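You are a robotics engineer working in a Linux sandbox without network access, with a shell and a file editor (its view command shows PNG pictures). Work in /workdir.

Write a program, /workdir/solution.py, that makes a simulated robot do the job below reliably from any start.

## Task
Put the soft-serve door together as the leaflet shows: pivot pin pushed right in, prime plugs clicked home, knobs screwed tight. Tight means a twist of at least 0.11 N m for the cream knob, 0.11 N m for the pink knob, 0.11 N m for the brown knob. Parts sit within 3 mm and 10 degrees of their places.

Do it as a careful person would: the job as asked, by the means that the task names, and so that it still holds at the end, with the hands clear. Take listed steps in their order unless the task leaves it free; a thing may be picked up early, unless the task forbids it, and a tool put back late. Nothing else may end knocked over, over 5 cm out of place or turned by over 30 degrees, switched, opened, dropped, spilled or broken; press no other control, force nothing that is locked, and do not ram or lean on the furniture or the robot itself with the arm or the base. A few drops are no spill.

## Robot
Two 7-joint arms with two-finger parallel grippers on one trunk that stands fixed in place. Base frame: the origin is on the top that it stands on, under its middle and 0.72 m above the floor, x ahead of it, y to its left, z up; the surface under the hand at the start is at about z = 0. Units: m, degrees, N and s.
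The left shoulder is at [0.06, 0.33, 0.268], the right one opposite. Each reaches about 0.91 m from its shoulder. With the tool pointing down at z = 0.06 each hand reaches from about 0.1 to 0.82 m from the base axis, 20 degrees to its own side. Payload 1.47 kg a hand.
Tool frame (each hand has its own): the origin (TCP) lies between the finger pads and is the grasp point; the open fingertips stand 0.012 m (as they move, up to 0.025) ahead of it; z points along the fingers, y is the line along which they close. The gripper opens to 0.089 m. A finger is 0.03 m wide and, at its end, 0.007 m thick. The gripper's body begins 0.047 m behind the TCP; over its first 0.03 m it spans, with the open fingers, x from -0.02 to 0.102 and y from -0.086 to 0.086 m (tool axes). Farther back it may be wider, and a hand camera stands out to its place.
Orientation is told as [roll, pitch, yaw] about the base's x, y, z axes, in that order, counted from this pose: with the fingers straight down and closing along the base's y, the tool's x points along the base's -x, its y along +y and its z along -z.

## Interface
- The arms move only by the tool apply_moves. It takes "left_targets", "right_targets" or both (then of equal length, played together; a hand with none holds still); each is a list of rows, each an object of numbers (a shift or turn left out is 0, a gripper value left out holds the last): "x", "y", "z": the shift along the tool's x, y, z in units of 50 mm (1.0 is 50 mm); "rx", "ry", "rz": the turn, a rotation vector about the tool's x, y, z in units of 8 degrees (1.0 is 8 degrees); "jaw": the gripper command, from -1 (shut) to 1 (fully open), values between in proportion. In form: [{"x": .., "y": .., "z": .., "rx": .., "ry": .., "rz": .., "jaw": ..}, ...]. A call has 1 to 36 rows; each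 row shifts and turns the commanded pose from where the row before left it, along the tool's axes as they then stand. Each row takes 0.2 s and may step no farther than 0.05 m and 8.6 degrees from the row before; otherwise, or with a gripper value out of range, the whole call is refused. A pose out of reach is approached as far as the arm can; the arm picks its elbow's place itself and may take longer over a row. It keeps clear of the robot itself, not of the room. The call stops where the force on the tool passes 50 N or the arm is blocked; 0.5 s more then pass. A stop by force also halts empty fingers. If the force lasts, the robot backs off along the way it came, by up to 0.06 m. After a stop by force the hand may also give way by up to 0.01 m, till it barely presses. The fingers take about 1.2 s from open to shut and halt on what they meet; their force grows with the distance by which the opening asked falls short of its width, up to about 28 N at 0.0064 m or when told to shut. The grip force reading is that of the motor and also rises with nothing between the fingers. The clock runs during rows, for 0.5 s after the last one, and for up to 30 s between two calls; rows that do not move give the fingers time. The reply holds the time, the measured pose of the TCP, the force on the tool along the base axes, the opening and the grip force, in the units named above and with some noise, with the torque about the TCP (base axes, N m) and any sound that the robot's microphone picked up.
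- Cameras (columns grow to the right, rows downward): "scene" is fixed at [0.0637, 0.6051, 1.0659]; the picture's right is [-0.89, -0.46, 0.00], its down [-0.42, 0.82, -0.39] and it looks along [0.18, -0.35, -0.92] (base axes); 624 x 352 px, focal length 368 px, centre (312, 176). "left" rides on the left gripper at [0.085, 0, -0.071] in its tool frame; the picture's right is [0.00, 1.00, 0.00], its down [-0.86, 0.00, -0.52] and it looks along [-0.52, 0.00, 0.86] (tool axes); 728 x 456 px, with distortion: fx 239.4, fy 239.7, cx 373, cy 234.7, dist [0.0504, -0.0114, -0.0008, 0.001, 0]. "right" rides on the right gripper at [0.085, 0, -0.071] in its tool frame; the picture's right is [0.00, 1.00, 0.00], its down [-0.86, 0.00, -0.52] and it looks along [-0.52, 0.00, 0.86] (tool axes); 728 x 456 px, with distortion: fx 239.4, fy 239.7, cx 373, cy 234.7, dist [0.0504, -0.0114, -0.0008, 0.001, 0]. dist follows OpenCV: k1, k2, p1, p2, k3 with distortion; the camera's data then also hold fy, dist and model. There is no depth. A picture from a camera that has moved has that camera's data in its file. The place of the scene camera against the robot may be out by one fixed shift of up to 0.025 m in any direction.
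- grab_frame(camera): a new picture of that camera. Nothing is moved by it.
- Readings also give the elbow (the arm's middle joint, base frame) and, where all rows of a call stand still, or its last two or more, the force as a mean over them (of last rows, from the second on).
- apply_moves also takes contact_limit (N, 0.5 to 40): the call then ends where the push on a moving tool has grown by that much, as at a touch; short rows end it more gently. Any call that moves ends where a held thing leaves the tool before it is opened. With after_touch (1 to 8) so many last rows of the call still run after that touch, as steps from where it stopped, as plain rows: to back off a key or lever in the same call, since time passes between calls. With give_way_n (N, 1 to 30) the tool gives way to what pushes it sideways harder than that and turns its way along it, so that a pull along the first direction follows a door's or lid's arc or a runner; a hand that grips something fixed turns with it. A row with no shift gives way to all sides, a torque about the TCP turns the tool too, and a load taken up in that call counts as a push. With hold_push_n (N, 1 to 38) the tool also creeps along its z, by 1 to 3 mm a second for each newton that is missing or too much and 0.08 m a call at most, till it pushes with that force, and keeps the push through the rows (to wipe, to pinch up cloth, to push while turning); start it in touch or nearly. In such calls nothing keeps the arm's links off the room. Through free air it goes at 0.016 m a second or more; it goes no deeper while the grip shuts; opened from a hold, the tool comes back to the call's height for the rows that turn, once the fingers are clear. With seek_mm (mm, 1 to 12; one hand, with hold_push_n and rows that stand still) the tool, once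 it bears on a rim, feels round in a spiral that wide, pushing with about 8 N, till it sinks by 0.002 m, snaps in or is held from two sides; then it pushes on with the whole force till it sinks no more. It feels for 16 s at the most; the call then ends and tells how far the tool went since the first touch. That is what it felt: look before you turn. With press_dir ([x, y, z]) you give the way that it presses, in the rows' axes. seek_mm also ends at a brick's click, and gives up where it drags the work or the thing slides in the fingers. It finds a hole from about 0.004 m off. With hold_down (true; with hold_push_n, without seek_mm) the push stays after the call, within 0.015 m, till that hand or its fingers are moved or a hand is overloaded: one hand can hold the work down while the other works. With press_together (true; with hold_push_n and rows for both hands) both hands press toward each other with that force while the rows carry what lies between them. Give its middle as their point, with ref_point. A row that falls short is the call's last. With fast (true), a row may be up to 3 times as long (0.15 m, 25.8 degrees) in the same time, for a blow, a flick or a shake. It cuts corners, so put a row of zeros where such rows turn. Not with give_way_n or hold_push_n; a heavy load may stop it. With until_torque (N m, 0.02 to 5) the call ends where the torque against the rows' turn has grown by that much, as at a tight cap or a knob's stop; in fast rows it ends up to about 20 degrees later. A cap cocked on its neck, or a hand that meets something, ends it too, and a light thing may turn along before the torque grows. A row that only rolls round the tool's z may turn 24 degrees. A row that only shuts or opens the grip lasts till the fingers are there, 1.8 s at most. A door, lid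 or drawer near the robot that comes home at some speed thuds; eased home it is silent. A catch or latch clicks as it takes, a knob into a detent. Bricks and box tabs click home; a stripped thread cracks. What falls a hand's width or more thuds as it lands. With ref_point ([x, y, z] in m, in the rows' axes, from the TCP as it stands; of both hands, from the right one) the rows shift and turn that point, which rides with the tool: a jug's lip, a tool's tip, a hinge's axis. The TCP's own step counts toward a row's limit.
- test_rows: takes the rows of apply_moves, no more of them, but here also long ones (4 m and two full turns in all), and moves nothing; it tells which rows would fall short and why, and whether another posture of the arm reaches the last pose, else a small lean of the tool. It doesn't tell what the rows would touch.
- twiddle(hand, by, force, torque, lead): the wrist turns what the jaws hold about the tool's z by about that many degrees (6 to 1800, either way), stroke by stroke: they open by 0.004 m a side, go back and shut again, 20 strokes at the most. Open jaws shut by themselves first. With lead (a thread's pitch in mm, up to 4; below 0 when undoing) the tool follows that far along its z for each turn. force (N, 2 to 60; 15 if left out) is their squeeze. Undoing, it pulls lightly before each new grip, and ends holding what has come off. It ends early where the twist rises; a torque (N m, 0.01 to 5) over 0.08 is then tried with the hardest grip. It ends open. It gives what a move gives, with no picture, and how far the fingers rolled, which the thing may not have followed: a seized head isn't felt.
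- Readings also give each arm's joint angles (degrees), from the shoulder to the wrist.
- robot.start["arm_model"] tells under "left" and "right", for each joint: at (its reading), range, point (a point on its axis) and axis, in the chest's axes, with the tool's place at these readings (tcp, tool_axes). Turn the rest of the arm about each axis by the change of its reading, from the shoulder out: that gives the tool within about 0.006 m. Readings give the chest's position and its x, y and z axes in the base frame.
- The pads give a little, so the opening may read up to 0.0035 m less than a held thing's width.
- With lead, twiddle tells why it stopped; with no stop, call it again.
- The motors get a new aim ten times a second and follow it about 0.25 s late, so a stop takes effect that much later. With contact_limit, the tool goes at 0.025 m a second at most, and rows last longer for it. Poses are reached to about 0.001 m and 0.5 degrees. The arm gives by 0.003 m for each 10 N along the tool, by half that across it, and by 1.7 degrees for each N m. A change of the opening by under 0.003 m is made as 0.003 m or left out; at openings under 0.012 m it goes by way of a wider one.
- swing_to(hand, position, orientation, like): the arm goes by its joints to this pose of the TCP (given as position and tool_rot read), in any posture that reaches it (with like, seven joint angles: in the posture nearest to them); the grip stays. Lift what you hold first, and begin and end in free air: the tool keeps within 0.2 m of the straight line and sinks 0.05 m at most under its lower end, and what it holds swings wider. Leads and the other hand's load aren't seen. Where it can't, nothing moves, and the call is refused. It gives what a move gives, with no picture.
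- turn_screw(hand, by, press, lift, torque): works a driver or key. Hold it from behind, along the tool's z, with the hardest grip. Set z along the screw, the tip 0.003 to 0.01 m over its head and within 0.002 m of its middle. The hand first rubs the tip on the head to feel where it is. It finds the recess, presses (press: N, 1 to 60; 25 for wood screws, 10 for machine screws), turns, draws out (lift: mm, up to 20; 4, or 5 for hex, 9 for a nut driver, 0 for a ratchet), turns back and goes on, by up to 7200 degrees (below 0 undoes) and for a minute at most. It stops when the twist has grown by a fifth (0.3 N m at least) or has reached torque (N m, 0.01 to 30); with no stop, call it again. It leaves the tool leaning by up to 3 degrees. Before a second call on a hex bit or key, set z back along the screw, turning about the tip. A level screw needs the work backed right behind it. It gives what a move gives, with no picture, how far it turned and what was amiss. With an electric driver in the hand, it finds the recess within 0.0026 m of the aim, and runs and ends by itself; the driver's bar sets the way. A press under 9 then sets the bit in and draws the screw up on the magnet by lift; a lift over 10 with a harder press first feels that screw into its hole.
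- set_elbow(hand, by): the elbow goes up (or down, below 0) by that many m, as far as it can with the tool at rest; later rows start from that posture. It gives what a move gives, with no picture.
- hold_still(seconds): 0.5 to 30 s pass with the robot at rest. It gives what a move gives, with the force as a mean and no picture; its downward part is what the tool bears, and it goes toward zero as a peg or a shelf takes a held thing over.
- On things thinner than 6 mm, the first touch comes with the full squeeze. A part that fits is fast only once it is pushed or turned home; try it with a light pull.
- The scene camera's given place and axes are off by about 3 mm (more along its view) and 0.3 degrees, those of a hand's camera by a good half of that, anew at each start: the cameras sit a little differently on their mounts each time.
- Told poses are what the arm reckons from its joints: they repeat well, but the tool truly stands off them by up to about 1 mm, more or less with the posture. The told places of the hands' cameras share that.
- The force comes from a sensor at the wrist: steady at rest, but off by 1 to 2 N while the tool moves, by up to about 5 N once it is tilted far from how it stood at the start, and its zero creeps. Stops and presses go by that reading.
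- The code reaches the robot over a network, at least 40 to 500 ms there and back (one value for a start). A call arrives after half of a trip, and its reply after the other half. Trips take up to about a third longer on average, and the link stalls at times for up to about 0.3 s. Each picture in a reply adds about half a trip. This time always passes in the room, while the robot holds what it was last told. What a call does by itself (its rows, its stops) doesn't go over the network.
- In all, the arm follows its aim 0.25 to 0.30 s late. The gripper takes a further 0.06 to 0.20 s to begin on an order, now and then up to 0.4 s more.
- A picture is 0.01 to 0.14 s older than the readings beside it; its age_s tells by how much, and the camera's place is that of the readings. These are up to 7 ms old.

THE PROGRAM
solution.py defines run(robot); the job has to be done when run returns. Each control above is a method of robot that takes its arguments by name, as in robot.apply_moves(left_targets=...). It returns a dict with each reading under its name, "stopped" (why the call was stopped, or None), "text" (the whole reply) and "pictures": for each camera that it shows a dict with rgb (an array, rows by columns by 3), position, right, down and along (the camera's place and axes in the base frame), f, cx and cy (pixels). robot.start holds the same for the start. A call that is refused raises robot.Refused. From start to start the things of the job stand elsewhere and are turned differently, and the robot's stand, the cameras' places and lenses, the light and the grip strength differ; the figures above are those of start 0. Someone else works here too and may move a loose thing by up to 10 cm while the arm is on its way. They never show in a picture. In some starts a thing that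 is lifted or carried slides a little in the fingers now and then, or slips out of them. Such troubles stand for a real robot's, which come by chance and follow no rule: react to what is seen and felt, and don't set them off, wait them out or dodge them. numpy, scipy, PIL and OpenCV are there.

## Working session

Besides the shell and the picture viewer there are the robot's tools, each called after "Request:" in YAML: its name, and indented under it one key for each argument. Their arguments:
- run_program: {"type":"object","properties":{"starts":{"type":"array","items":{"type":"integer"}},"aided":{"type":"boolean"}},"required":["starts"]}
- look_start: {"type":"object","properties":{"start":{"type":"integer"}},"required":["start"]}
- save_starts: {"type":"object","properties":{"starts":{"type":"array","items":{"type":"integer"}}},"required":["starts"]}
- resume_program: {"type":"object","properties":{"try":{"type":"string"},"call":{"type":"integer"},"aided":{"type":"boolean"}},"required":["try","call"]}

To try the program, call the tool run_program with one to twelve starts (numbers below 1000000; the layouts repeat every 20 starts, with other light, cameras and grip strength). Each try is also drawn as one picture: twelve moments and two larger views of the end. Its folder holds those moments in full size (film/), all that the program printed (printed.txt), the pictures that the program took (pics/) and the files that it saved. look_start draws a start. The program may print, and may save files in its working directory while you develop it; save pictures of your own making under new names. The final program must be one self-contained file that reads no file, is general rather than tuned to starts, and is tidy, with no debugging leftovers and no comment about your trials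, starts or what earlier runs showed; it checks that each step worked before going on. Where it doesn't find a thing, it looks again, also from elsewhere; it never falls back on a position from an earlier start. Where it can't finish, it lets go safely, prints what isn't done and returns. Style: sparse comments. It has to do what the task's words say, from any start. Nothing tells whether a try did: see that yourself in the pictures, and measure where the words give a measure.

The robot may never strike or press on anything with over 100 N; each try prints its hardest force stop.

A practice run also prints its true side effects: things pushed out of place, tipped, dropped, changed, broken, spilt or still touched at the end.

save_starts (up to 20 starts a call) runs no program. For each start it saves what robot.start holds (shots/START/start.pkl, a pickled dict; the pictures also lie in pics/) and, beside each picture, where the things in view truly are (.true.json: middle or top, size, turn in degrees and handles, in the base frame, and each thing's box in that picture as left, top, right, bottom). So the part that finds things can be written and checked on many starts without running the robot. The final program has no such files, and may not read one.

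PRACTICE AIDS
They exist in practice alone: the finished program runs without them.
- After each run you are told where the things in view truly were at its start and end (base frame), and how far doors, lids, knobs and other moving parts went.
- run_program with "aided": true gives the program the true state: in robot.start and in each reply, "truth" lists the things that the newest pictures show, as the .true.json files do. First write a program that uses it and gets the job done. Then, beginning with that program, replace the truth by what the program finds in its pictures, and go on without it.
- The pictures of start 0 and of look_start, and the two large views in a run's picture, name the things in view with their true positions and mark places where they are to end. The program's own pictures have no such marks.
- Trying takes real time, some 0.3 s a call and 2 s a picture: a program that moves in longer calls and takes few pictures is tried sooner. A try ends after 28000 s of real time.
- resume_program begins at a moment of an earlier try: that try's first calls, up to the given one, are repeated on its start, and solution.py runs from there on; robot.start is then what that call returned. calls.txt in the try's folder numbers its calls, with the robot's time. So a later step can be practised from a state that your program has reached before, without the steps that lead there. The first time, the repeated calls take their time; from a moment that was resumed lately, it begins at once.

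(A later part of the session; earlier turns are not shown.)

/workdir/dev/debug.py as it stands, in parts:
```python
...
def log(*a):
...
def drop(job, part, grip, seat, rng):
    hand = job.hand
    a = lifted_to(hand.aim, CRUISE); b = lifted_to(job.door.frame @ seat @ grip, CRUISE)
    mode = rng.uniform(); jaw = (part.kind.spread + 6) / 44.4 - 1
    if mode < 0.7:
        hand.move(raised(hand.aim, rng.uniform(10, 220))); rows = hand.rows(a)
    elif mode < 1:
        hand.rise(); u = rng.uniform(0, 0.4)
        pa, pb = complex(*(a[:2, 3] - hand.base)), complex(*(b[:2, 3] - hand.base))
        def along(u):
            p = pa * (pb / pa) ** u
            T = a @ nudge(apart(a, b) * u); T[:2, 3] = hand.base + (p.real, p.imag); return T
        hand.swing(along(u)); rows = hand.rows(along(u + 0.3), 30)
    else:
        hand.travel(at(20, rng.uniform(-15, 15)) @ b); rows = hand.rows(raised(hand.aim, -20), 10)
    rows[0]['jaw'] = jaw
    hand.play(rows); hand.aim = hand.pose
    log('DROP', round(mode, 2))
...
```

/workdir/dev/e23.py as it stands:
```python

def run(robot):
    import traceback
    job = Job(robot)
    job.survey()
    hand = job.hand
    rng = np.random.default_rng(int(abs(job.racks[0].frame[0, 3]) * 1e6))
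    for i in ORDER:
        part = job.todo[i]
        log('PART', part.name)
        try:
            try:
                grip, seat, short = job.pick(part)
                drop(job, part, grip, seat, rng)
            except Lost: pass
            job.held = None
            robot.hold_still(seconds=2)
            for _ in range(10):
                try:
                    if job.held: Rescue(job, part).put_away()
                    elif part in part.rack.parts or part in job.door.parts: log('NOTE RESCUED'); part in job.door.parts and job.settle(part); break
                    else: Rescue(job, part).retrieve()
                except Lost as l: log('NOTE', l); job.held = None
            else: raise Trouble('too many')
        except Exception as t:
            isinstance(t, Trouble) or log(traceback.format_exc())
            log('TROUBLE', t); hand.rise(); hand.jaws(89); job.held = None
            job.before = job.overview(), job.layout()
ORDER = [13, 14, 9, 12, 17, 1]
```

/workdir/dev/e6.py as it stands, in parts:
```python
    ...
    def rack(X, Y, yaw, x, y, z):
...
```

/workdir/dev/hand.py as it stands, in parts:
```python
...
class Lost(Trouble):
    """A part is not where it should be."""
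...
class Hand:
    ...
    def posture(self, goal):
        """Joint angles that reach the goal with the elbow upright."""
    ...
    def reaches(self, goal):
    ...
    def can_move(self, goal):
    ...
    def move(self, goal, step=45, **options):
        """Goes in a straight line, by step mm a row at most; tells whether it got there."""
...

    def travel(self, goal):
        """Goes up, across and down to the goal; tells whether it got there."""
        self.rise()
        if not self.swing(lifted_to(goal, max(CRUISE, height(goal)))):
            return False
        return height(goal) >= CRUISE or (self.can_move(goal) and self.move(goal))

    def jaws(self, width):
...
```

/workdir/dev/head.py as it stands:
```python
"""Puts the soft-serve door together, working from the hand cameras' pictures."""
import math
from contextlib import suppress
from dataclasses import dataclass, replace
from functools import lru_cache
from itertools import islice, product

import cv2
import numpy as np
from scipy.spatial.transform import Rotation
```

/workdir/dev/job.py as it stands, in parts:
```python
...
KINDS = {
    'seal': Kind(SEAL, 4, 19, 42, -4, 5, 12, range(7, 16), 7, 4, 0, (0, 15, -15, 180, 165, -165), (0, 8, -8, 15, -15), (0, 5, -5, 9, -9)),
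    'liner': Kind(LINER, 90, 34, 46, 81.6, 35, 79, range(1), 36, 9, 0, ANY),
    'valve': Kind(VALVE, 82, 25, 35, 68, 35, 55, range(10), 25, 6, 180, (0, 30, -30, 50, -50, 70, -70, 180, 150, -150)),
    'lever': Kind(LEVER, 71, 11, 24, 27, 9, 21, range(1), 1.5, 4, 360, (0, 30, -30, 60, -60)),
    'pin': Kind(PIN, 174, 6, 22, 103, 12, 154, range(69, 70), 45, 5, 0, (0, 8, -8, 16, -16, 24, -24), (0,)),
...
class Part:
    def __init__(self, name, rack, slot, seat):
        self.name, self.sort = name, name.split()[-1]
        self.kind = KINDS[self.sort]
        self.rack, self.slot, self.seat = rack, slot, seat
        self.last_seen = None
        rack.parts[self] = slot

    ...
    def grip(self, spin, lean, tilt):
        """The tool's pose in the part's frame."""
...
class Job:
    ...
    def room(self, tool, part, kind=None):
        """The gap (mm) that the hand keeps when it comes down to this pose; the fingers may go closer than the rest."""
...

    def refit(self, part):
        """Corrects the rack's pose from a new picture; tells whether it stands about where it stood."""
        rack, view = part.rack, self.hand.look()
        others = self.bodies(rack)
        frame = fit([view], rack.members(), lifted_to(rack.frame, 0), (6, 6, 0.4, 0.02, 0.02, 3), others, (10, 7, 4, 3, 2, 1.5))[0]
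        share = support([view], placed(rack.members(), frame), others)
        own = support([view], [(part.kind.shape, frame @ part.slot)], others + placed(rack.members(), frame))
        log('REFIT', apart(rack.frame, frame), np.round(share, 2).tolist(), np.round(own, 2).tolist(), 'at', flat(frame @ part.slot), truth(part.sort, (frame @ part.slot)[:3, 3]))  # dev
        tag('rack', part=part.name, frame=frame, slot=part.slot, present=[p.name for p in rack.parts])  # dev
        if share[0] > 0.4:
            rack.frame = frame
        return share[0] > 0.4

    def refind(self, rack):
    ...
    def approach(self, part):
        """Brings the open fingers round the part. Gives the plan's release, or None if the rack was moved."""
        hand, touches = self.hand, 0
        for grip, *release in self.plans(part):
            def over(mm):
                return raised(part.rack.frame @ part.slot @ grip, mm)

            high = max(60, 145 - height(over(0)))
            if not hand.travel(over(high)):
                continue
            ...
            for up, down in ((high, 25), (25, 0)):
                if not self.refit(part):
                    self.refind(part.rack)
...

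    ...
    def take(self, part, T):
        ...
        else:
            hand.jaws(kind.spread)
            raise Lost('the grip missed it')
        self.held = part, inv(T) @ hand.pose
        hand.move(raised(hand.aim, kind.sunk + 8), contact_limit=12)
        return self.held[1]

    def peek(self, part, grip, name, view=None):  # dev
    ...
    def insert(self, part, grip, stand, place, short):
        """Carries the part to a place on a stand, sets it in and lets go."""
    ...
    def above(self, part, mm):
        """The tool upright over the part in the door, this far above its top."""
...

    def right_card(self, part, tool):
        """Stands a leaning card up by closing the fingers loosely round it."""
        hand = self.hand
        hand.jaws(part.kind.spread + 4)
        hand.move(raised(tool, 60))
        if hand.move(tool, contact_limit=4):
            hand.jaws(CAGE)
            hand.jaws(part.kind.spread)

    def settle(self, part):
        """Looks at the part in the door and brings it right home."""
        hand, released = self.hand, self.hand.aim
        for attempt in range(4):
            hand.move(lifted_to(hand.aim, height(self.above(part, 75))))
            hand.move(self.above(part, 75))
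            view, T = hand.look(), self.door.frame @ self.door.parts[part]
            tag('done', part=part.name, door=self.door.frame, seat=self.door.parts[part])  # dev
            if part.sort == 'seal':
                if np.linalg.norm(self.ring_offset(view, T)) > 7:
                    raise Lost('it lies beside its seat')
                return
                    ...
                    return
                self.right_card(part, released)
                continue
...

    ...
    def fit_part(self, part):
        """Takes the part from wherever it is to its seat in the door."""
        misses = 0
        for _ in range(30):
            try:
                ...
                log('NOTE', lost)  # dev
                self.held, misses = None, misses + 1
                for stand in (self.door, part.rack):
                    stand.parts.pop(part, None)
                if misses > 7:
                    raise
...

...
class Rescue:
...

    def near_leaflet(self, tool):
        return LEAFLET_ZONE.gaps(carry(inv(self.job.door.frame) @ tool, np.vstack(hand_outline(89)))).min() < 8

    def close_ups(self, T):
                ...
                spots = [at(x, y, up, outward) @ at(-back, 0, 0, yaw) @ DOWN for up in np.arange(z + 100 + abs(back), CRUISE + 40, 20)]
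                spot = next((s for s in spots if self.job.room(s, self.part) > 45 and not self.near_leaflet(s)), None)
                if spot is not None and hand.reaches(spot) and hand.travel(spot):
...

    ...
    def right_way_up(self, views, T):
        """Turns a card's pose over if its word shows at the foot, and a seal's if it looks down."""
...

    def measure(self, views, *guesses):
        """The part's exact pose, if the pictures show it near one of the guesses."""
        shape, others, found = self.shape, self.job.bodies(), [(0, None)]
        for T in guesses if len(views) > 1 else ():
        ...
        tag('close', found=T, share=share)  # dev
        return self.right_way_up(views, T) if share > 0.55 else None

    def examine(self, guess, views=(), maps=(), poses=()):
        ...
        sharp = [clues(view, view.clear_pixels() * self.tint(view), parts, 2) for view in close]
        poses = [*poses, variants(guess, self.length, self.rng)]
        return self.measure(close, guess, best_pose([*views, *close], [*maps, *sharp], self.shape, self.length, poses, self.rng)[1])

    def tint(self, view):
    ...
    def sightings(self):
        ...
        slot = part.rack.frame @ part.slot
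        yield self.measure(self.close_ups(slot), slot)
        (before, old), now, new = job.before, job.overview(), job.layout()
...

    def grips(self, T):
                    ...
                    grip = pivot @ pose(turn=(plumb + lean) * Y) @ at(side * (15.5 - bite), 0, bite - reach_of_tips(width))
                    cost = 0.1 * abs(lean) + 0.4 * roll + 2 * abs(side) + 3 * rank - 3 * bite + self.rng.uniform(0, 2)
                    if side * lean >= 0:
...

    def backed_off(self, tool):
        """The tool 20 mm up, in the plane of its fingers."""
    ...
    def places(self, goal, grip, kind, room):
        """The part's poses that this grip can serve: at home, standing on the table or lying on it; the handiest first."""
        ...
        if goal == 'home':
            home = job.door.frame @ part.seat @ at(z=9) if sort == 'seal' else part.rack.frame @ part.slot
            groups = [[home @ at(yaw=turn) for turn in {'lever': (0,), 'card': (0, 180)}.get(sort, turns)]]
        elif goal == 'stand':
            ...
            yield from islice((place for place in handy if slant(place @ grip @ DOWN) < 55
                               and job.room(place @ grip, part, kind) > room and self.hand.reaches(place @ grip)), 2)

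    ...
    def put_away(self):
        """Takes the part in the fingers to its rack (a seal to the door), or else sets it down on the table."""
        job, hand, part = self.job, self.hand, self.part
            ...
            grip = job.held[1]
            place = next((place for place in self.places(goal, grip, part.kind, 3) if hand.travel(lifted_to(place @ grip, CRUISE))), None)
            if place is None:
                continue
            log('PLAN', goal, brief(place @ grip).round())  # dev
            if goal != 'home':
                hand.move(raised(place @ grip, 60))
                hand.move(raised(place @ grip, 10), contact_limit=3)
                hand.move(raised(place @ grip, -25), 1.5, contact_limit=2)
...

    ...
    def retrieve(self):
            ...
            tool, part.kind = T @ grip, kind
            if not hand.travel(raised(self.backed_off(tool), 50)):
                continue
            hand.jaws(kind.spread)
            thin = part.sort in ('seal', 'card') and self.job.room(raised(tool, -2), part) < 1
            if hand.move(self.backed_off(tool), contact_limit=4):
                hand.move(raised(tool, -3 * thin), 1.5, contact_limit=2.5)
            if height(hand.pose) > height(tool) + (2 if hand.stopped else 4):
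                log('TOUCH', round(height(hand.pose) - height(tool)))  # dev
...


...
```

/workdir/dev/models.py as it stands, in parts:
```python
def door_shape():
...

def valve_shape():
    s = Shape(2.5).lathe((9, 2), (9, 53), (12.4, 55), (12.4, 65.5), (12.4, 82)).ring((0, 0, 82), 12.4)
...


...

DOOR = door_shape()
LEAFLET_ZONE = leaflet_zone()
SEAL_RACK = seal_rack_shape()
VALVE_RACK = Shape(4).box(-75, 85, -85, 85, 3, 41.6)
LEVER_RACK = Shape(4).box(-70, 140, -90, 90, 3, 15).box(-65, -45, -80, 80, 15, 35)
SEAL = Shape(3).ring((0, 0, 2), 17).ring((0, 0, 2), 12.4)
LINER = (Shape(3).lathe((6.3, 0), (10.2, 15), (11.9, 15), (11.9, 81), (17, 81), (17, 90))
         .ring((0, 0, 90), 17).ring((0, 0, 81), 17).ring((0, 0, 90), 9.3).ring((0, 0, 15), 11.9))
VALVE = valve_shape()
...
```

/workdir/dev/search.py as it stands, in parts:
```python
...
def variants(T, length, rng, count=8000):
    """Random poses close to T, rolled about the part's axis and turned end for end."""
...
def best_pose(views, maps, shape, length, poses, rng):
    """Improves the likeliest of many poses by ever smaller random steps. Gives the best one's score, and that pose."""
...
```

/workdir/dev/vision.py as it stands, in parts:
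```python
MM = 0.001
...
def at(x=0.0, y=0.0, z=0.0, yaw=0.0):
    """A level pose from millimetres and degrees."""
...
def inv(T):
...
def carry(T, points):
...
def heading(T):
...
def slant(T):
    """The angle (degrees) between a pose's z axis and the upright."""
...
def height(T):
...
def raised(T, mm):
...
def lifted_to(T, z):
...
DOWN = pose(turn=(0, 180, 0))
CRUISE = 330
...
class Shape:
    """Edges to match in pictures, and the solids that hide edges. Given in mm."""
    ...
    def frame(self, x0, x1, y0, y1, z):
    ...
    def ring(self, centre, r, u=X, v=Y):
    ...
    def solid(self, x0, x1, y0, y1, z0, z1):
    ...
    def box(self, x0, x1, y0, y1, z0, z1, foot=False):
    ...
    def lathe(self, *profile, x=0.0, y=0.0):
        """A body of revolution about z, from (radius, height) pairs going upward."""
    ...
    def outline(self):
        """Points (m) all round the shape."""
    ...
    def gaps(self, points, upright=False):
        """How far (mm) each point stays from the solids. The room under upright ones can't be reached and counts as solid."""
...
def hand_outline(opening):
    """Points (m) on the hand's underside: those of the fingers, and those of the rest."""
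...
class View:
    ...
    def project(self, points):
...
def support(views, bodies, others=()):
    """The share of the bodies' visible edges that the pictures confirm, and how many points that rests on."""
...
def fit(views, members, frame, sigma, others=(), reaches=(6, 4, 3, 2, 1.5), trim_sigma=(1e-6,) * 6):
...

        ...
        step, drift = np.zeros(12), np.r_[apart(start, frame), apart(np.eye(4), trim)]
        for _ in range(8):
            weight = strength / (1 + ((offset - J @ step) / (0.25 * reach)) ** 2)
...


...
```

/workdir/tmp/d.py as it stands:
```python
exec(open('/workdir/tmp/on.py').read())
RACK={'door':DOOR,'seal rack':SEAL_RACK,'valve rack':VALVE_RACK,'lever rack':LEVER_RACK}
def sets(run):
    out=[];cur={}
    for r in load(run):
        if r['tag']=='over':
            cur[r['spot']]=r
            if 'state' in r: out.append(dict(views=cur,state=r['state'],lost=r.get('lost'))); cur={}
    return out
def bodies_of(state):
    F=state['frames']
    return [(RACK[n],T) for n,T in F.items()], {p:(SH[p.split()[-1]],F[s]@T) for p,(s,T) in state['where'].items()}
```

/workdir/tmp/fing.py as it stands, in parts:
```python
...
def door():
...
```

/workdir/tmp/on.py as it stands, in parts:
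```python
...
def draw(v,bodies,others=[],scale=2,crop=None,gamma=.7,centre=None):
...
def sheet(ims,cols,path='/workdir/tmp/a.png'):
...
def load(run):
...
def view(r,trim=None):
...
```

```bash
cd /workdir && python3 - <<'E'
def rep(a,b):
    global s
    assert s.count(a)==1,(s.count(a),a)
    s=s.replace(a,b)
p='/workdir/dev/models.py'; s=open(p).read()
rep("""LEVER_RACK = Shape(4).box(-70, 140, -90, 90, 3, 15).box(-65, -45, -80, 80, 15, 35)
SEAL = Shape(3).ring((0, 0, 2), 17).ring((0, 0, 2), 12.4)
""","""LEVER_RACK = lever_rack_shape()
SEAL = Shape(3).ring((0, 0, 2), 17).ring((0, 0, 2), 12.4)
""")
rep("def valve_shape():","""def lever_rack_shape():
    s = Shape(4).box(-70, 140, -90, 90, 3, 15).box(-65, -45, -80, 80, 15, 35)
    s.drums += [(70, y, 2.5, 15, 23) for y in (-55, 0, 55)]
    return s.solid(113, 137, 58, 66, 15, 38).solid(113, 137, -44, -36.5, 15, 38)


def valve_shape():""")
rep("DOOR = door_shape()","DOOR = door_shape()\nMAST = Shape().lathe((45, 0), (45, 1000))")
rep("SEAL = Shape(3).ring((0, 0, 2), 17).ring((0, 0, 2), 12.4)\n","SEAL = Shape(3).ring((0, 0, 2), 17).ring((0, 0, 2), 12.4)\nSEAL.drums += [(14.7 * np.cos(a), 14.7 * np.sin(a), 1.5, 1, 3) for a in np.arange(0, 6.2, np.pi / 8)]\n")
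open(p,'w').write(s)

p='/workdir/dev/hand.py'; s=open(p).read()
rep('''    def travel(self, goal):
        """Goes up, across and down to the goal; tells whether it got there."""''','''    def travel(self, goal, **options):
        """Goes up, across and down to the goal; tells whether it got there."""''')
rep("(self.can_move(goal) and self.move(goal))","(self.can_move(goal) and self.move(goal, **options))")
open(p,'w').write(s)

p='/workdir/dev/job.py'; s=open(p).read()
rep("        self.last_seen = None\n","        self.last_seen, self.misses = None, 0\n")
rep('''    def refit(self, part):
        """Corrects the rack's pose from a new picture; tells whether it stands about where it stood."""''','''    def refit(self, part, check):
        """Corrects the rack's pose from a new picture; tells whether it stands about where it stood."""''')
rep("""        if share[0] > 0.4:
            rack.frame = frame
        return share[0] > 0.4
""","""        if share[0] < 0.4:
            return False
        rack.frame = frame
        if check and own[0] < 0.5:
            raise Lost('it is not in its rack')
        return True
""")
rep("if not self.refit(part):","if not self.refit(part, down and not part.misses):")
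rep("""    def right_card(self, part, tool):
        \"\"\"Stands a leaning card up by closing the fingers loosely round it.\"\"\"
        hand = self.hand
        hand.jaws(part.kind.spread + 4)
        hand.move(raised(tool, 60))
        if hand.move(tool, contact_limit=4):
""","""    def right_card(self, part, T):
        \"\"\"Stands a leaning card up by closing the fingers loosely round it.\"\"\"
        hand = self.hand
        tool = min((T @ part.grip(spin, 0, 0) for spin in (-90, 90)), key=lambda tool: abs(hand.posture(tool)[6]))
        hand.jaws(part.kind.spread + 4)
        hand.move(raised(tool, 60))
        if hand.move(tool, contact_limit=4):
""")
rep("""        hand, released = self.hand, self.hand.aim
        for attempt in range(4):
            hand.move(lifted_to(hand.aim, height(self.above(part, 75))))
            hand.move(self.above(part, 75))
""","""        hand, part.kind = self.hand, KINDS[part.sort]
        for attempt in range(4):
            if slant(hand.aim @ DOWN) > 30:
                hand.travel(self.above(part, 75))
            hand.move(lifted_to(hand.aim, height(self.above(part, 75))))
            hand.move(self.above(part, 75))
""")
rep("self.right_card(part, released)","self.right_card(part, T)")
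rep("""        misses = 0
        for _ in range(30):""","""        for _ in range(30):""")
rep("self.held, misses = None, misses + 1","self.held, part.misses = None, part.misses + 1")
rep("if misses > 7:","if part.misses > 8:")
rep('''    def near_leaflet(self, tool):
        return LEAFLET_ZONE.gaps(carry(inv(self.job.door.frame) @ tool, np.vstack(hand_outline(89)))).min() < 8
''','''    def crowded(self, tool):
        """Whether the hand would come close to the leaflet or the robot's mast."""
        points = carry(tool, np.vstack(hand_outline(60)))
        return min(LEAFLET_ZONE.gaps(carry(inv(self.job.door.frame), points)).min(), MAST.gaps(points).min()) < 8
''')
s=s.replace("self.near_leaflet(","self.crowded(")
rep("""    def measure(self, views, *guesses):
        \"\"\"The part's exact pose, if the pictures show it near one of the guesses.\"\"\"
""","""    def resting(self, T):
        \"\"\"The pose, raised by a little if it sinks into the table or a stand.\"\"\"
        points = carry(T, self.shape.outline()) - Z * (2.1 if self.part.sort == 'seal' else 0.1) * MM
        for mm in np.arange(0, 2.1, 0.25):
            lifted = points + Z * mm * MM
            if lifted[:, 2].min() > 0 and all(s.shape.gaps(carry(inv(s.frame), lifted)).min() > 0 for s in (self.job.door, *self.job.racks)):
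                return raised(T, mm)
        return T

    def measure(self, views, guesses, needed=0.55):
        \"\"\"The part's exact pose, if the pictures show it near one of the guesses.\"\"\"
""")
rep("return self.right_way_up(views, T) if share > 0.55 else None","return self.resting(self.right_way_up(views, T)) if share > needed else None")
rep("""        return self.measure(close, guess, best_pose([*views, *close], [*maps, *sharp], self.shape, self.length, poses, self.rng)[1])
""","""        guesses = [guess]
        for _ in range(3 if close else 0):
            poses = [*poses, variants(guesses[-1], self.length, self.rng)]
            guesses.append(best_pose([*views, *close], [*maps, *sharp], self.shape, self.length, poses, self.rng)[1])
            poses = []
        return self.measure(close, guesses, 0.47 if self.part.misses > 1 or not views else 0.55)
""")
rep("        poses = [*poses, variants(guess, self.length, self.rng)]\n","")
rep("yield self.measure(self.close_ups(slot), slot)","yield self.measure(self.close_ups(slot), [slot])")
rep("self.rng.uniform(0, 2)","self.rng.uniform(0, 2 + 8 * max(0, self.part.misses - 1))")
rep("""            home = job.door.frame @ part.seat @ at(z=9) if sort == 'seal' else part.rack.frame @ part.slot
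""","""            home = job.door.frame @ part.seat @ at(z=9 * (sort == 'seal')) if sort in FLAT else part.rack.frame @ part.slot
""")
rep("""                               and job.room(place @ grip, part, kind) > room and self.hand.reaches(place @ grip)), 2)""",
"""                               and job.room(place @ grip, part, kind) > room and not self.crowded(place @ grip) and self.hand.reaches(place @ grip)), 3)""")
rep('''        """Takes the part in the fingers to its rack (a seal to the door), or else sets it down on the table."""''',
    '''        """Takes the part in the fingers to its rack (a flat one to the door), or else sets it down on the table."""''')
rep("""            place = next((place for place in self.places(goal, grip, part.kind, 3) if hand.travel(lifted_to(place @ grip, CRUISE))), None)
""","""            place = next((place for place in self.places(goal, grip, part.kind, 3)
                          if hand.travel(lifted_to(place @ grip, CRUISE)) and hand.can_move(place @ grip)), None)
""")
rep("""                if part.sort == 'seal':
                    return job.insert(part, grip, job.door, inv(job.door.frame) @ place @ at(z=-9), 5)
""","""                if part.sort in FLAT:
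                    seat = part.seat @ at(yaw=heading(inv(job.door.frame) @ place))
                    return job.insert(part, grip, job.door, seat, 5 if part.sort == 'seal' else 0)
""")
rep("""            if not hand.travel(raised(self.backed_off(tool), 50)):
                continue
            hand.jaws(kind.spread)
            thin = part.sort in ('seal', 'card') and self.job.room(raised(tool, -2), part) < 1
            if hand.move(self.backed_off(tool), contact_limit=4):
""","""            hand.jaws(kind.spread)
            if not (hand.travel(lifted_to(self.backed_off(tool), CRUISE)) and hand.can_move(self.backed_off(tool))):
                continue
            thin = part.sort in FLAT and self.job.room(raised(tool, -2), part) < 1
            if hand.move(self.backed_off(tool), contact_limit=5):
""")
rep("if height(hand.pose) > height(tool) + (2 if hand.stopped else 4):","if height(hand.pose) > height(tool) + (min(bite, 4) if hand.stopped else 4):")
rep("min(bite, 4) if hand.stopped else 4","2 if hand.stopped else 4")
rep("GOALS = ","FLAT = 'seal', 'card'\nGOALS = ")
rep("""        own = support(""","""        own = support(""")
open(p,'w').write(s)
E
sed -n '/def refit/,/def refind/p' dev/job.py; grep -n "Lost as l" dev/e23.py
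```

```text
    def refit(self, part, check):
        """Corrects the rack's pose from a new picture; tells whether it stands about where it stood."""
        rack, view = part.rack, self.hand.look()
        others = self.bodies(rack)
        frame = fit([view], rack.members(), lifted_to(rack.frame, 0), (6, 6, 0.4, 0.02, 0.02, 3), others, (10, 7, 4, 3, 2, 1.5))[0]
        share = support([view], placed(rack.members(), frame), others)
        own = support([view], [(part.kind.shape, frame @ part.slot)], others + placed(rack.members(), frame))
        log('REFIT', apart(rack.frame, frame), np.round(share, 2).tolist(), np.round(own, 2).tolist(), 'at', flat(frame @ part.slot), truth(part.sort, (frame @ part.slot)[:3, 3]))  # dev
        tag('rack', part=part.name, frame=frame, slot=part.slot, present=[p.name for p in rack.parts])  # dev
        if share[0] < 0.4:
            return False
        rack.frame = frame
        if check and own[0] < 0.5:
            raise Lost('it is not in its rack')
        return True

    def refind(self, rack):
24:                except Lost as l: log('NOTE', l); job.held = None
```

```bash
cd /workdir && python3 - <<'E'
def rep(a,b):
    global s
    assert s.count(a)==1,(s.count(a),a)
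    s=s.replace(a,b)
p='/workdir/dev/hand.py'; s=open(p).read()
rep("def travel(self, goal, **options):","def travel(self, goal):"); rep("(self.can_move(goal) and self.move(goal, **options))","(self.can_move(goal) and self.move(goal))")
open(p,'w').write(s)
p='/workdir/dev/job.py'; s=open(p).read()
rep("                hand.move(raised(place @ grip, 60))\n","")
open(p,'w').write(s)
p='/workdir/dev/e23.py'; s=open(p).read()
rep("log('NOTE', l); job.held = None","log('NOTE', l); job.held = None; part.misses += 1")
rep("""            job.held = None
            robot""","""            job.held = None; part.misses += 1
            robot""")
rep("range(10)","range(8)")
rep("ORDER = [13, 14, 9, 12, 17, 1]","ORDER = [13, 14, 9, 10, 12, 17]")
rep("abs(job.racks[0].frame[0, 3]) * 1e6","abs(job.racks[0].frame[0, 3]) * 1e7")
open(p,'w').write(s)
p='/workdir/dev/debug.py'; s=open(p).read()
rep("rng.uniform(10, 220)","rng.uniform(50, 220)")
open(p,'w').write(s)
E
cat > rs.sh <<'E'
#!/bin/bash
for d in /workdir/runs/$1_*; do echo "# ${d##*_}"; W=9000 /workdir/sm.sh ${d##*/} | sed -E 's/GRIP[^|]*\|//g; s/REFUSED[^|]*/R/g; s/CONFIRM/C/g; s/GUESSES ([-0-9.]*)[^|]*/G\1/g; s/PLAN/P/g; s/HELD (stuck|low)[^|]*\|//g; s/\|\|/|/g; s/TROUBLE it/!!/; s/(R\|)+/R|/g; s/NOTE the fingers met[^|]*\|//g; s/NOTE //g; s/(C 0\.[0-9]+) -?[0-9]+ -?[0-9]+ (-?[0-9]+ [0-9]+) e /\1 \2 e/g; s/(P [a-z]+ [0-9.]+ [0-9]+) -?[0-9]+ -?[0-9]+ [0-9]+ (-?[0-9]+ -?[0-9]+) -?[0-9]+ [-0-9.]+ [-0-9.]+ ?\|/\1 \2|/g; s/(P [a-z]+) [0-9]+ -?[0-9]+ [0-9]+ (-?[0-9]+ -?[0-9]+) -?[0-9]+\.?\|/\1> \2|/g' | grep . | cut -c1-${W:-520}; grep -h Error $d/log.txt; done
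E
./mk.sh head.py debug.py vision.py models.py search.py hand.py job.py e23.py
```

```text
(no output)
```

Request:
run_program:
  starts: [42,43,48,51]
  aided: true

```text
start 42: the program ran to its end; ended at 1278 s after 715 calls; force stops 0; side effects: none; picture: runs/049_start42/film.png
truly, at the start (base frame, m): spout seal middle [0.232, 0.609, 0.021], turned -89.0 degrees; spout liner middle [0.119, 0.59, 0.052], turned -83.0 degrees; draw valve middle [0.065, 0.584, 0.048], turned -83.0 degrees; draw lever middle [0.213, -0.021, 0.042], turned -115.0 degrees; spout seal middle [0.233, 0.554, 0.021], turned -89.0 degrees; spout liner middle [0.126, 0.536, 0.052], turned -83.0 degrees; draw valve middle [0.071, 0.529, 0.048], turned -83.0 degrees; draw lever middle [0.19, -0.071, 0.042], turned -115.0 degrees; spout seal middle [0.233, 0.499, 0.021], turned -89.0 degrees; spout liner middle [0.133, 0.481, 0.052], turned -83.0 degrees; draw valve middle [0.078, 0.475, 0.048], turned -83.0 degrees; draw lever middle [0.166, -0.121, 0.042], turned -115.0 degrees; pivot pin middle [0.287, -0.121, 0.032], turned -12.0 degrees; vanilla card middle [0.109, -0.077, 0.045], turned -115.0 degrees; cream knob middle [0.239, -0.095, 0.039], turned -115.0 degrees; pink knob middle [0.215, -0.144, 0.039], turned -115.0 degrees
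truly, at the end (base frame, m): spout seal middle [0.232, 0.609, 0.021], turned -89.0 degrees; spout liner middle [0.119, 0.59, 0.052], turned -83.0 degrees; draw valve middle [0.065, 0.584, 0.048], turned -83.0 degrees; draw lever middle [0.203, -0.017, 0.042], turned -117.0 degrees; spout seal middle [0.233, 0.554, 0.021], turned -89.0 degrees; spout liner middle [0.126, 0.536, 0.052], turned -83.0 degrees; draw valve middle [0.071, 0.529, 0.048], turned -83.0 degrees; draw lever middle [0.181, -0.066, 0.042], turned -115.0 degrees; spout seal middle [0.233, 0.499, 0.021], turned -89.0 degrees; spout liner middle [0.133, 0.481, 0.052], turned -83.0 degrees; draw valve middle [0.078, 0.475, 0.048], turned -83.0 degrees; draw lever middle [0.159, -0.117, 0.042], turned -115.0 degrees; pivot pin middle [0.279, -0.116, 0.032], turned -25.0 degrees; vanilla card middle [0.101, -0.072, 0.045], turned -115.0 degrees; chocolate card middle [0.11, 0.071, 0.002], turned 84.0 degrees; cream knob middle [0.231, -0.088, 0.039], turned -35.0 degrees

start 43: the program ran to its end; ended at 863 s after 501 calls; force stops 0; side effects: none; picture: runs/049_start43/film.png
truly, at the start (base frame, m): spout seal middle [0.344, 0.632, 0.021], turned -114.0 degrees; spout liner middle [0.194, 0.575, 0.052], turned -108.0 degrees; draw valve middle [0.142, 0.592, 0.048], turned -108.0 degrees; draw lever middle [0.167, -0.015, 0.042], turned -75.0 degrees; spout seal middle [0.321, 0.582, 0.021], turned -114.0 degrees; spout liner middle [0.177, 0.523, 0.052], turned -108.0 degrees; draw valve middle [0.125, 0.54, 0.048], turned -108.0 degrees; draw lever middle [0.181, -0.068, 0.042], turned -75.0 degrees; spout seal middle [0.298, 0.532, 0.021], turned -114.0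 degrees; spout liner middle [0.16, 0.471, 0.052], turned -108.0 degrees; draw valve middle [0.108, 0.488, 0.048], turned -108.0 degrees; draw lever middle [0.196, -0.121, 0.042], turned -75.0 degrees; pivot pin middle [0.288, -0.042, 0.032], turned 29.0 degrees; vanilla card middle [0.124, -0.126, 0.045], turned -75.0 degrees; chocolate card middle [0.103, -0.049, 0.045], turned -75.0 degrees; cream knob middle [0.234, -0.054, 0.039], turned -75.0 degrees
truly, at the end (base frame, m): draw lever middle [0.135, -0.067, 0.038], turned 19.0 degrees; draw lever middle [0.181, -0.068, 0.042], turned -74.0 degrees; draw lever middle [0.196, -0.121, 0.042], turned -74.0 degrees; pivot pin middle [0.288, -0.043, 0.032], turned 38.0 degrees; vanilla card middle [0.124, -0.125, 0.045], turned -75.0 degrees; chocolate card middle [0.103, -0.048, 0.045], turned -74.0 degrees; cream knob middle [0.233, -0.054, 0.039], turned -37.0 degrees; pink knob middle [0.249, -0.107, 0.039], turned -74.0 degrees; brown knob middle [0.219, 0.0, 0.039], turned -75.0 degrees; lever rack middle [0.2, -0.063, 0.018], turned -74.0 degrees

start 48: the program ran to its end; ended at 2440 s after 1248 calls; force stops 1, the hardest at 50 N; side effects: none; picture: runs/049_start48/film.png
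truly, at the start (base frame, m): spout seal middle [0.384, 0.522, 0.021], turned -95.0 degrees; spout liner middle [0.125, 0.579, 0.052], turned -89.0 degrees; draw valve middle [0.07, 0.578, 0.048], turned -89.0 degrees; draw lever middle [0.23, -0.028, 0.042], turned -88.0 degrees; spout seal middle [0.379, 0.467, 0.021], turned -95.0 degrees; spout liner middle [0.126, 0.524, 0.052], turned -89.0 degrees; draw valve middle [0.071, 0.523, 0.048], turned -89.0 degrees; draw lever middle [0.233, -0.083, 0.042], turned -88.0 degrees; spout seal middle [0.375, 0.412, 0.021], turned -95.0 degrees; spout liner middle [0.127, 0.469, 0.052], turned -89.0 degrees; draw valve middle [0.072, 0.468, 0.048], turned -89.0 degrees; draw lever middle [0.235, -0.138, 0.042], turned -88.0 degrees; pivot pin middle [0.342, -0.082, 0.032], turned 16.0 degrees; vanilla card middle [0.164, -0.126, 0.045], turned -88.0 degrees; chocolate card middle [0.161, -0.046, 0.045], turned -88.0 degrees; cream knob middle [0.287, -0.081, 0.039], turned -88.0 degrees
truly, at the end (base frame, m): spout seal middle [0.384, 0.522, 0.021], turned -95.0 degrees; spout liner middle [0.125, 0.579, 0.052], turned -89.0 degrees; draw valve middle [0.07, 0.578, 0.048], turned -89.0 degrees; draw lever middle [0.23, -0.027, 0.042], turned -88.0 degrees; spout seal middle [0.379, 0.467, 0.021], turned -95.0 degrees; spout liner middle [0.126, 0.524, 0.052], turned -89.0 degrees; draw valve middle [0.071, 0.523, 0.048], turned -89.0 degrees; draw lever middle [0.026, -0.099, 0.007], turned 7.0 degrees; spout seal middle [0.375, 0.412, 0.021], turned -95.0 degrees; spout liner middle [0.127, 0.469, 0.052], turned -89.0 degrees; draw valve middle [0.072, 0.468, 0.048], turned -89.0 degrees; draw lever middle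 [0.235, -0.139, 0.042], turned -93.0 degrees; pivot pin middle [0.343, -0.083, 0.032], turned 2.0 degrees; vanilla card middle [0.455, -0.149, 0.002], turned 91.0 degrees; chocolate card middle [0.278, 0.195, 0.152], turned -90.0 degrees; cream knob middle [0.287, -0.081, 0.039], turned 32.0 degrees

start 51: the program ran to its end; ended at 2486 s after 1303 calls; force stops 0; side effects: none; picture: runs/049_start51/film.png
truly, at the start (base frame, m): spout seal middle [0.334, 0.102, 0.021], turned -94.0 degrees; spout liner middle [0.239, 0.134, 0.052], turned -93.0 degrees; draw valve middle [0.184, 0.136, 0.048], turned -93.0 degrees; draw lever middle [0.154, -0.511, 0.042], turned -90.0 degrees; spout seal middle [0.33, 0.047, 0.021], turned -94.0 degrees; spout liner middle [0.237, 0.079, 0.052], turned -93.0 degrees; draw valve middle [0.182, 0.081, 0.048], turned -93.0 degrees; draw lever middle [0.154, -0.566, 0.042], turned -90.0 degrees; spout seal middle [0.327, -0.008, 0.021], turned -94.0 degrees; spout liner middle [0.234, 0.024, 0.052], turned -93.0 degrees; draw valve middle [0.179, 0.026, 0.048], turned -93.0 degrees; draw lever middle [0.154, -0.621, 0.042], turned -90.0 degrees; pivot pin middle [0.264, -0.569, 0.032], turned 14.0 degrees; vanilla card middle [0.084, -0.606, 0.045], turned -90.0 degrees; chocolate card middle [0.084, -0.526, 0.045], turned -90.0 degrees; cream knob middle [0.209, -0.566, 0.039], turned -90.0 degrees
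truly, at the end (base frame, m): spout seal middle [0.334, 0.102, 0.021], turned -94.0 degrees; spout liner middle [0.239, 0.134, 0.052], turned -93.0 degrees; draw valve middle [0.184, 0.136, 0.048], turned -93.0 degrees; draw lever middle [0.169, -0.53, 0.022], turned 135.0 degrees; spout seal middle [0.33, 0.047, 0.021], turned -94.0 degrees; spout liner middle [0.237, 0.079, 0.052], turned -93.0 degrees; draw valve middle [0.182, 0.081, 0.048], turned -93.0 degrees; draw lever middle [0.107, -0.522, 0.038], turned 179.0 degrees; spout seal middle [0.327, -0.008, 0.021], turned -94.0 degrees; spout liner middle [0.234, 0.024, 0.052], turned -93.0 degrees; draw valve middle [0.179, 0.026, 0.048], turned -93.0 degrees; draw lever middle [0.154, -0.621, 0.042], turned -90.0 degrees; pivot pin middle [0.264, -0.572, 0.032], turned -180.0 degrees; vanilla card middle [0.395, -0.651, 0.002], turned -150.0 degrees; chocolate card middle [0.084, -0.526, 0.045], turned -90.0 degrees; cream knob middle [0.245, -0.547, 0.027], turned 13.0 degrees
```

```bash
cd /workdir; W=700 ./rs.sh 049
```

```text
# start42
v card:DROP 0.58|C 0.8 46 0 e1|RESCUED|
c card:DROP 0.22|C 0.32|G2.3|C 0.74 9 76 e0|P lie 2.5 50 -4 0|TROUBLE there is no place to set it down|
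l lever:|DROP 0.72|C 0|G0.1|C 0.74 25 99 e2|P lie 6 17 0 0|P lie> 0 -3|C 0.6 24 94 e1|P home 2.5 11 -9 47|P home> 0 -47|H -1.1 -1 1.9 2 1|L 9.6|SEEK 7.6|SEEK 5.7|SEEK 4.2|SEEK 1.6|C 0.37|G-0.3|C 0.23|C 0.7 44 14 e1|P home 6 11 0 0|P home> 0 -13|H -0.7 -0.6 -1.1 0 0|L 7.7|SEEK -0.2|C 0.66 41 1 e1|RESCUED|
m lever:|DROP 0.88|C 0.16|G1.2|C 0.67 7 94 e1|P lie 2.5 11 0 0|P lie> 0 0|C 0.6 7 95 e1|P home 2.5 11 -9 47|P home> 0 -48|H -0.5 0 0.2 3 1|L 8.3|SEEK 4.6|SEEK -1.0|C 0.68 41 1 e1|RESCUED|
p pin:|DROP 0.1|C 0.77 34 90 e2|RESCUED|
c knob:|DROP 0.89|C 0.12|G2.6|C 0|C 0.73 28 81 e1|P lie 6 26 6 0|P lie> 0 3|C 0.64 13 82 e1|P home 6 26 -14 -29|P home> 0 52|H -0.4 0.6 0.5 40 1|L 1.3|C 0.68 39 1 e1|RESCUED|
# start43
v card:DROP 0.33|C 0.91 45 0 e1|RESCUED|
c card:DROP 0.3|C 0.92 44 1 e2|RESCUED|
l lever:|DROP 0.55|C 0.16|G0.1|C 0.71 38 94 e0|!! lies where the fingers cannot take it|
m lever:|DROP 0.1|C 0.81 40 1 e2|RESCUED|
p pin:|DROP 0.06|C 0.74 34 93 e1|P home 6 6 0 0|P home> 0 3|H -0.7 0.3 1 176 90|L 0.3|C 0.72 32 90 e1|RESCUED|
c knob:|DROP 0.2|C 0.15|G1.7|C 0.81 28 83 e2|P home 2.5 26 20 -28|TOUCH 2|C 0.83 28 83 e1|P home 2.5 26 20 -28|TOUCH 2|C 0.83 28 82 e1|P home 2.5 26 20 -28|TOUCH 2|C 0.83 28 82 e1|P home 2.5 26 20 -28|TOUCH 3|C 0.83 28 82 e1|P home 2.5 26 20 -28|P home> 0 51|H 0.7 0 0.7 116 1|L 1.9|C 0.64 37 1 e3|RESCUED|
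# start48
v card:DROP 0.96|C 0.22|G4.4|C 0.72 13 104 e1|P lie 6 50 9 15|P lie> 0 30|C 0.6 2 91 e0|P home 2.5 50 1 47|P home> 0 -44|H -1 -0.6 3.2 0 5|SLIDE 0 0 0 0 0 11.5 0.22 0.32|L 12.8|SEEK 12.3|H 3 -0.4 6 -11 4|SLIDE 0 0 -6.5 0 0 0 0.2 0.45 0.22 0.27|L 11.9|SEEK 11.5|H -2.1 0.5 1.7 -11 5|L 11.6|SEEK 11.4|H -1.9 -0.4 1.3 -11 5|SLIDE 0 0 0 0 0 -20.5 0.38 0.42|L 12.2|SEEK 11.1|SEEK 10.9|P lie> 21 43|C 0.61 3 90 e1|P home 2.5 50 1 47|P home> 0 -43|H -1.1 0.8 2.4 -180 3|SLIDE 0 0 0 0 0 14 0.28 0.42|L 13.4|SEEK 12.2|SEEK 12.2|H -3.6 0.2 4.3 166 9|L 12.0|SEEK 11.3|H -3.5 0 3.9 166 7|L 12.1|SEEK 11.4|H -4.4 -0.3 3.4 166 10|L 11.6|SEEK 10.9|R|P lie> -21 43|C 0.73 3 90 e1|P home 6 50 1 47|P home> 0 -43|H -0.
c card:DROP 0.78|C 0.5 44 1 e21|G1.7|C 0.73 65 179 e1|P home 6 3 -1 0|P home> 0 0|H -0.8 0.8 -0.3 0 0|L -0.1|RESCUED|S 6.5 0.58 0.47 278 195 152 -90 0|
l lever:|DROP 0.28|C 0|G0.7|C 0.61 23 104 e1|P lie 6 17 6 -15|P lie> 0 -6|C 0.53 6 94 e1|P home 2.5 11 -9 47|P home> 0 -47|P stand> 0 -47|C 0.57 36 1 e1|P home 6 11 0 0|P home> 0 -1|H -0.6 0.6 7.7 0 0|SLIDE 0 0 -7.5 0 0 0 0.35 0.41|L 1.8|C 0.68 41 0 e1|RESCUED|
m lever:|DROP 0.86|C 0.25|G0.7|R|C 0|C 0.55 129 87 e326|C 0.19|it was not found again|C 0|G0.7|R|C 0|R|C 0|R|C 0|it was not found again|C 0|G0.6|R|C 0|R|C 0|R|C 0|it was not found again|C 0|G0.7|R|C 0|R|C 0|C 0.45|it was not found again|C 0|G0.7|R|C 0|C 0.57 130 86 e327|!! lies where the fingers cannot take it|
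p pin:|DROP 0.8|C 0.06|G1.8|C 0.85 19 90 e1|P lie 6 17 0 0|P lie> 0 -3|C 0.67 5 87 e2|P home 6 6 0 0|P home> 0 3|H -0.2 -0.2 -0.3 91 91|L -1.3|C 0.76 34 90 e2|RESCUED|
c knob:|DROP 0.35|C 0.06|G2.9|C 0.82 30 83 e3|P lie 6 18 0 0|P lie> 0 0|C 0.61 15 78 e4|P home 6 26 0 30|R|P home> 0 -47|H -0.8 0.3 4.8 103 7|L 2.8|C 0.69 39 0 e1|RESCUED|
# start51
v card:DROP 0.62|C 0.32|G0.7|C 0.78 10 73 e0|P lie 6 50 0 0|P lie> 0 -18|C 0.8 1 90 e1|P lie 6 60 0 0|P lie> 0 0|C 0.8 1 90 e1|P lie 2.5 50 0 0|P lie> 0 0|C 0.81 1 90 e1|P lie 2.5 50 0 0|P lie> 0 0|TROUBLE too many|
c card:DROP 0.39|C 0.87 44 1 e1|RESCUED|
l lever:DROP 0.48|C 0.21|G1|C 0.37|C 0|C 0.31|it was not found again|C 0.2|G0.9|C 0.37|C 0|C 0.33|it was not found again|C 0.2|G0.9|C 0.36|C 0.16|C 0.18|it was not found again|C 0.21|G0.8|C 0.36|C 0|C 0|it was not found again|C 0.21|G0.9|C 0.36|C 0.38|C 0.21|it was not found again|C 0.21|G0.9|C 0.36|R|C 0|C 0.16|it was not found again|C 0.2|G0.8|C 0.37|C 0|C 0.38|it was not found again|C 0.21|G0.8|C 0.38|C 0.43|C 0.11|it was not found again|TROUBLE too many|
m lever:|DROP 0.26|C 0.2|G0.4|C 0.77 38 94 e1|!! lies where the fingers cannot take it|
p pin:|DROP 0.19|C 0.79 32 90 e0|RESCUED|
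c knob:|DROP 0.66|C 0.13|G2.6|C 0.74 27 84 e1|P lie 6 26 -12 0|TOUCH 10|C 0.74 28 83 e1|P lie 6 26 -12 0|TOUCH 10|C 0.72 28 83 e1|P lie 6 26 -12 0|TOUCH 10|C 0.7 28 84 e1|P lie 6 26 6 0|TOUCH 10|C 0.72 27 83 e1|P lie 6 26 -6 0|TOUCH 10|C 0.74 27 83 e1|P lie 6 26 6 0|TOUCH 10|C 0.73 27 83 e1|P lie 6 26 -6 0|TOUCH 11|C 0.74 28 84 e1|P lie 6 26 6 0|TOUCH 10|TROUBLE too many|
```

```bash
cd /workdir
cat > tmp/c10.py <<'E'
exec(open('/workdir/tmp/d.py').read())
ims=[]
def show(run,name,ks,c,z=2.5):
    rec=[r for r in load(run) if r['tag']=='close' and r['part']==name and 'state' in r]
    for k in ks:
        r=rec[k]; v=view(r); ims.append(draw(v,[],[],z,(480,400),centre=v.project(np.array([c])*MM)[0]))
show('049_start43','left lever',(3,4),(135,-67,38))
show('049_start51','middle lever',(3,4),(107,-522,38))
show('049_start51','left lever',(0,1,2),(169,-530,22))
rec=[r for r in load('049_start48') if r['tag']=='over']; i=[k for k,r in enumerate(rec) if r.get('lost')=='middle lever'][0]
v=view(rec[i-7]); ims.append(draw(v,[],[],2.5,(480,400),centre=v.project(np.array([(26,-99,7)])*MM)[0]))
sheet(ims,4)
E
python3 tmp/c10.py;  grep -B5 -m1 'no place to set' runs/049_start42/log.txt | cut -c1-200
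```

```text
191     swing<travel<retrieve [ 99.5  14.7 329.3  -3.6   0.1 143.1] w 58.8 0.1 F [-0.3, 0.0, 0.1] q [ 82 -29   2 127  -2  85  47] 
203     move<retrieve [ 99.5  15.6  46.   -3.7  -0.  143.2] w 58.8 0.0 F [-0.4, 0.0, -0.1] q [ 79  -5   5 158  -4  30  51] 
207     move<retrieve [100.7  16.9  23.3  -3.7   0.1 143.2] w 58.8 0.1 F [-0.3, -0.1, 0.1] q [ 78   0   5 158  -6  25  52] 
209     jaws<take [100.3  16.3  24.5  -3.6   0.1 143.1] w 50.0 27.1 F [-0.4, 0.8, 3.1] q [ 78  -1   5 158  -6  25  52] 
210     move<take [100.1  17.2  51.7  -3.8   0.2 143.1] w 50.0 26.7 F [-0.4, 0.2, -0.2] q [ 78  -7   6 158  -4  31  50] 
210 TROUBLE there is no place to set it downTraceback (most recent call last):
  File "/workdir/tmp/c10.py", line 10, in <module>
    rec=[r for r in load('049_start48') if r['tag']=='over']; i=[k for k,r in enumerate(rec) if r.get('lost')=='middle lever'][0]
                                                                ~~~~~~~~~~~~~~~~~~~~~~~~~~~~~~~~~~~~~~~~~~~~~~~~~~~~~~~~~~~~~~^^^
IndexError: list index out of range
```

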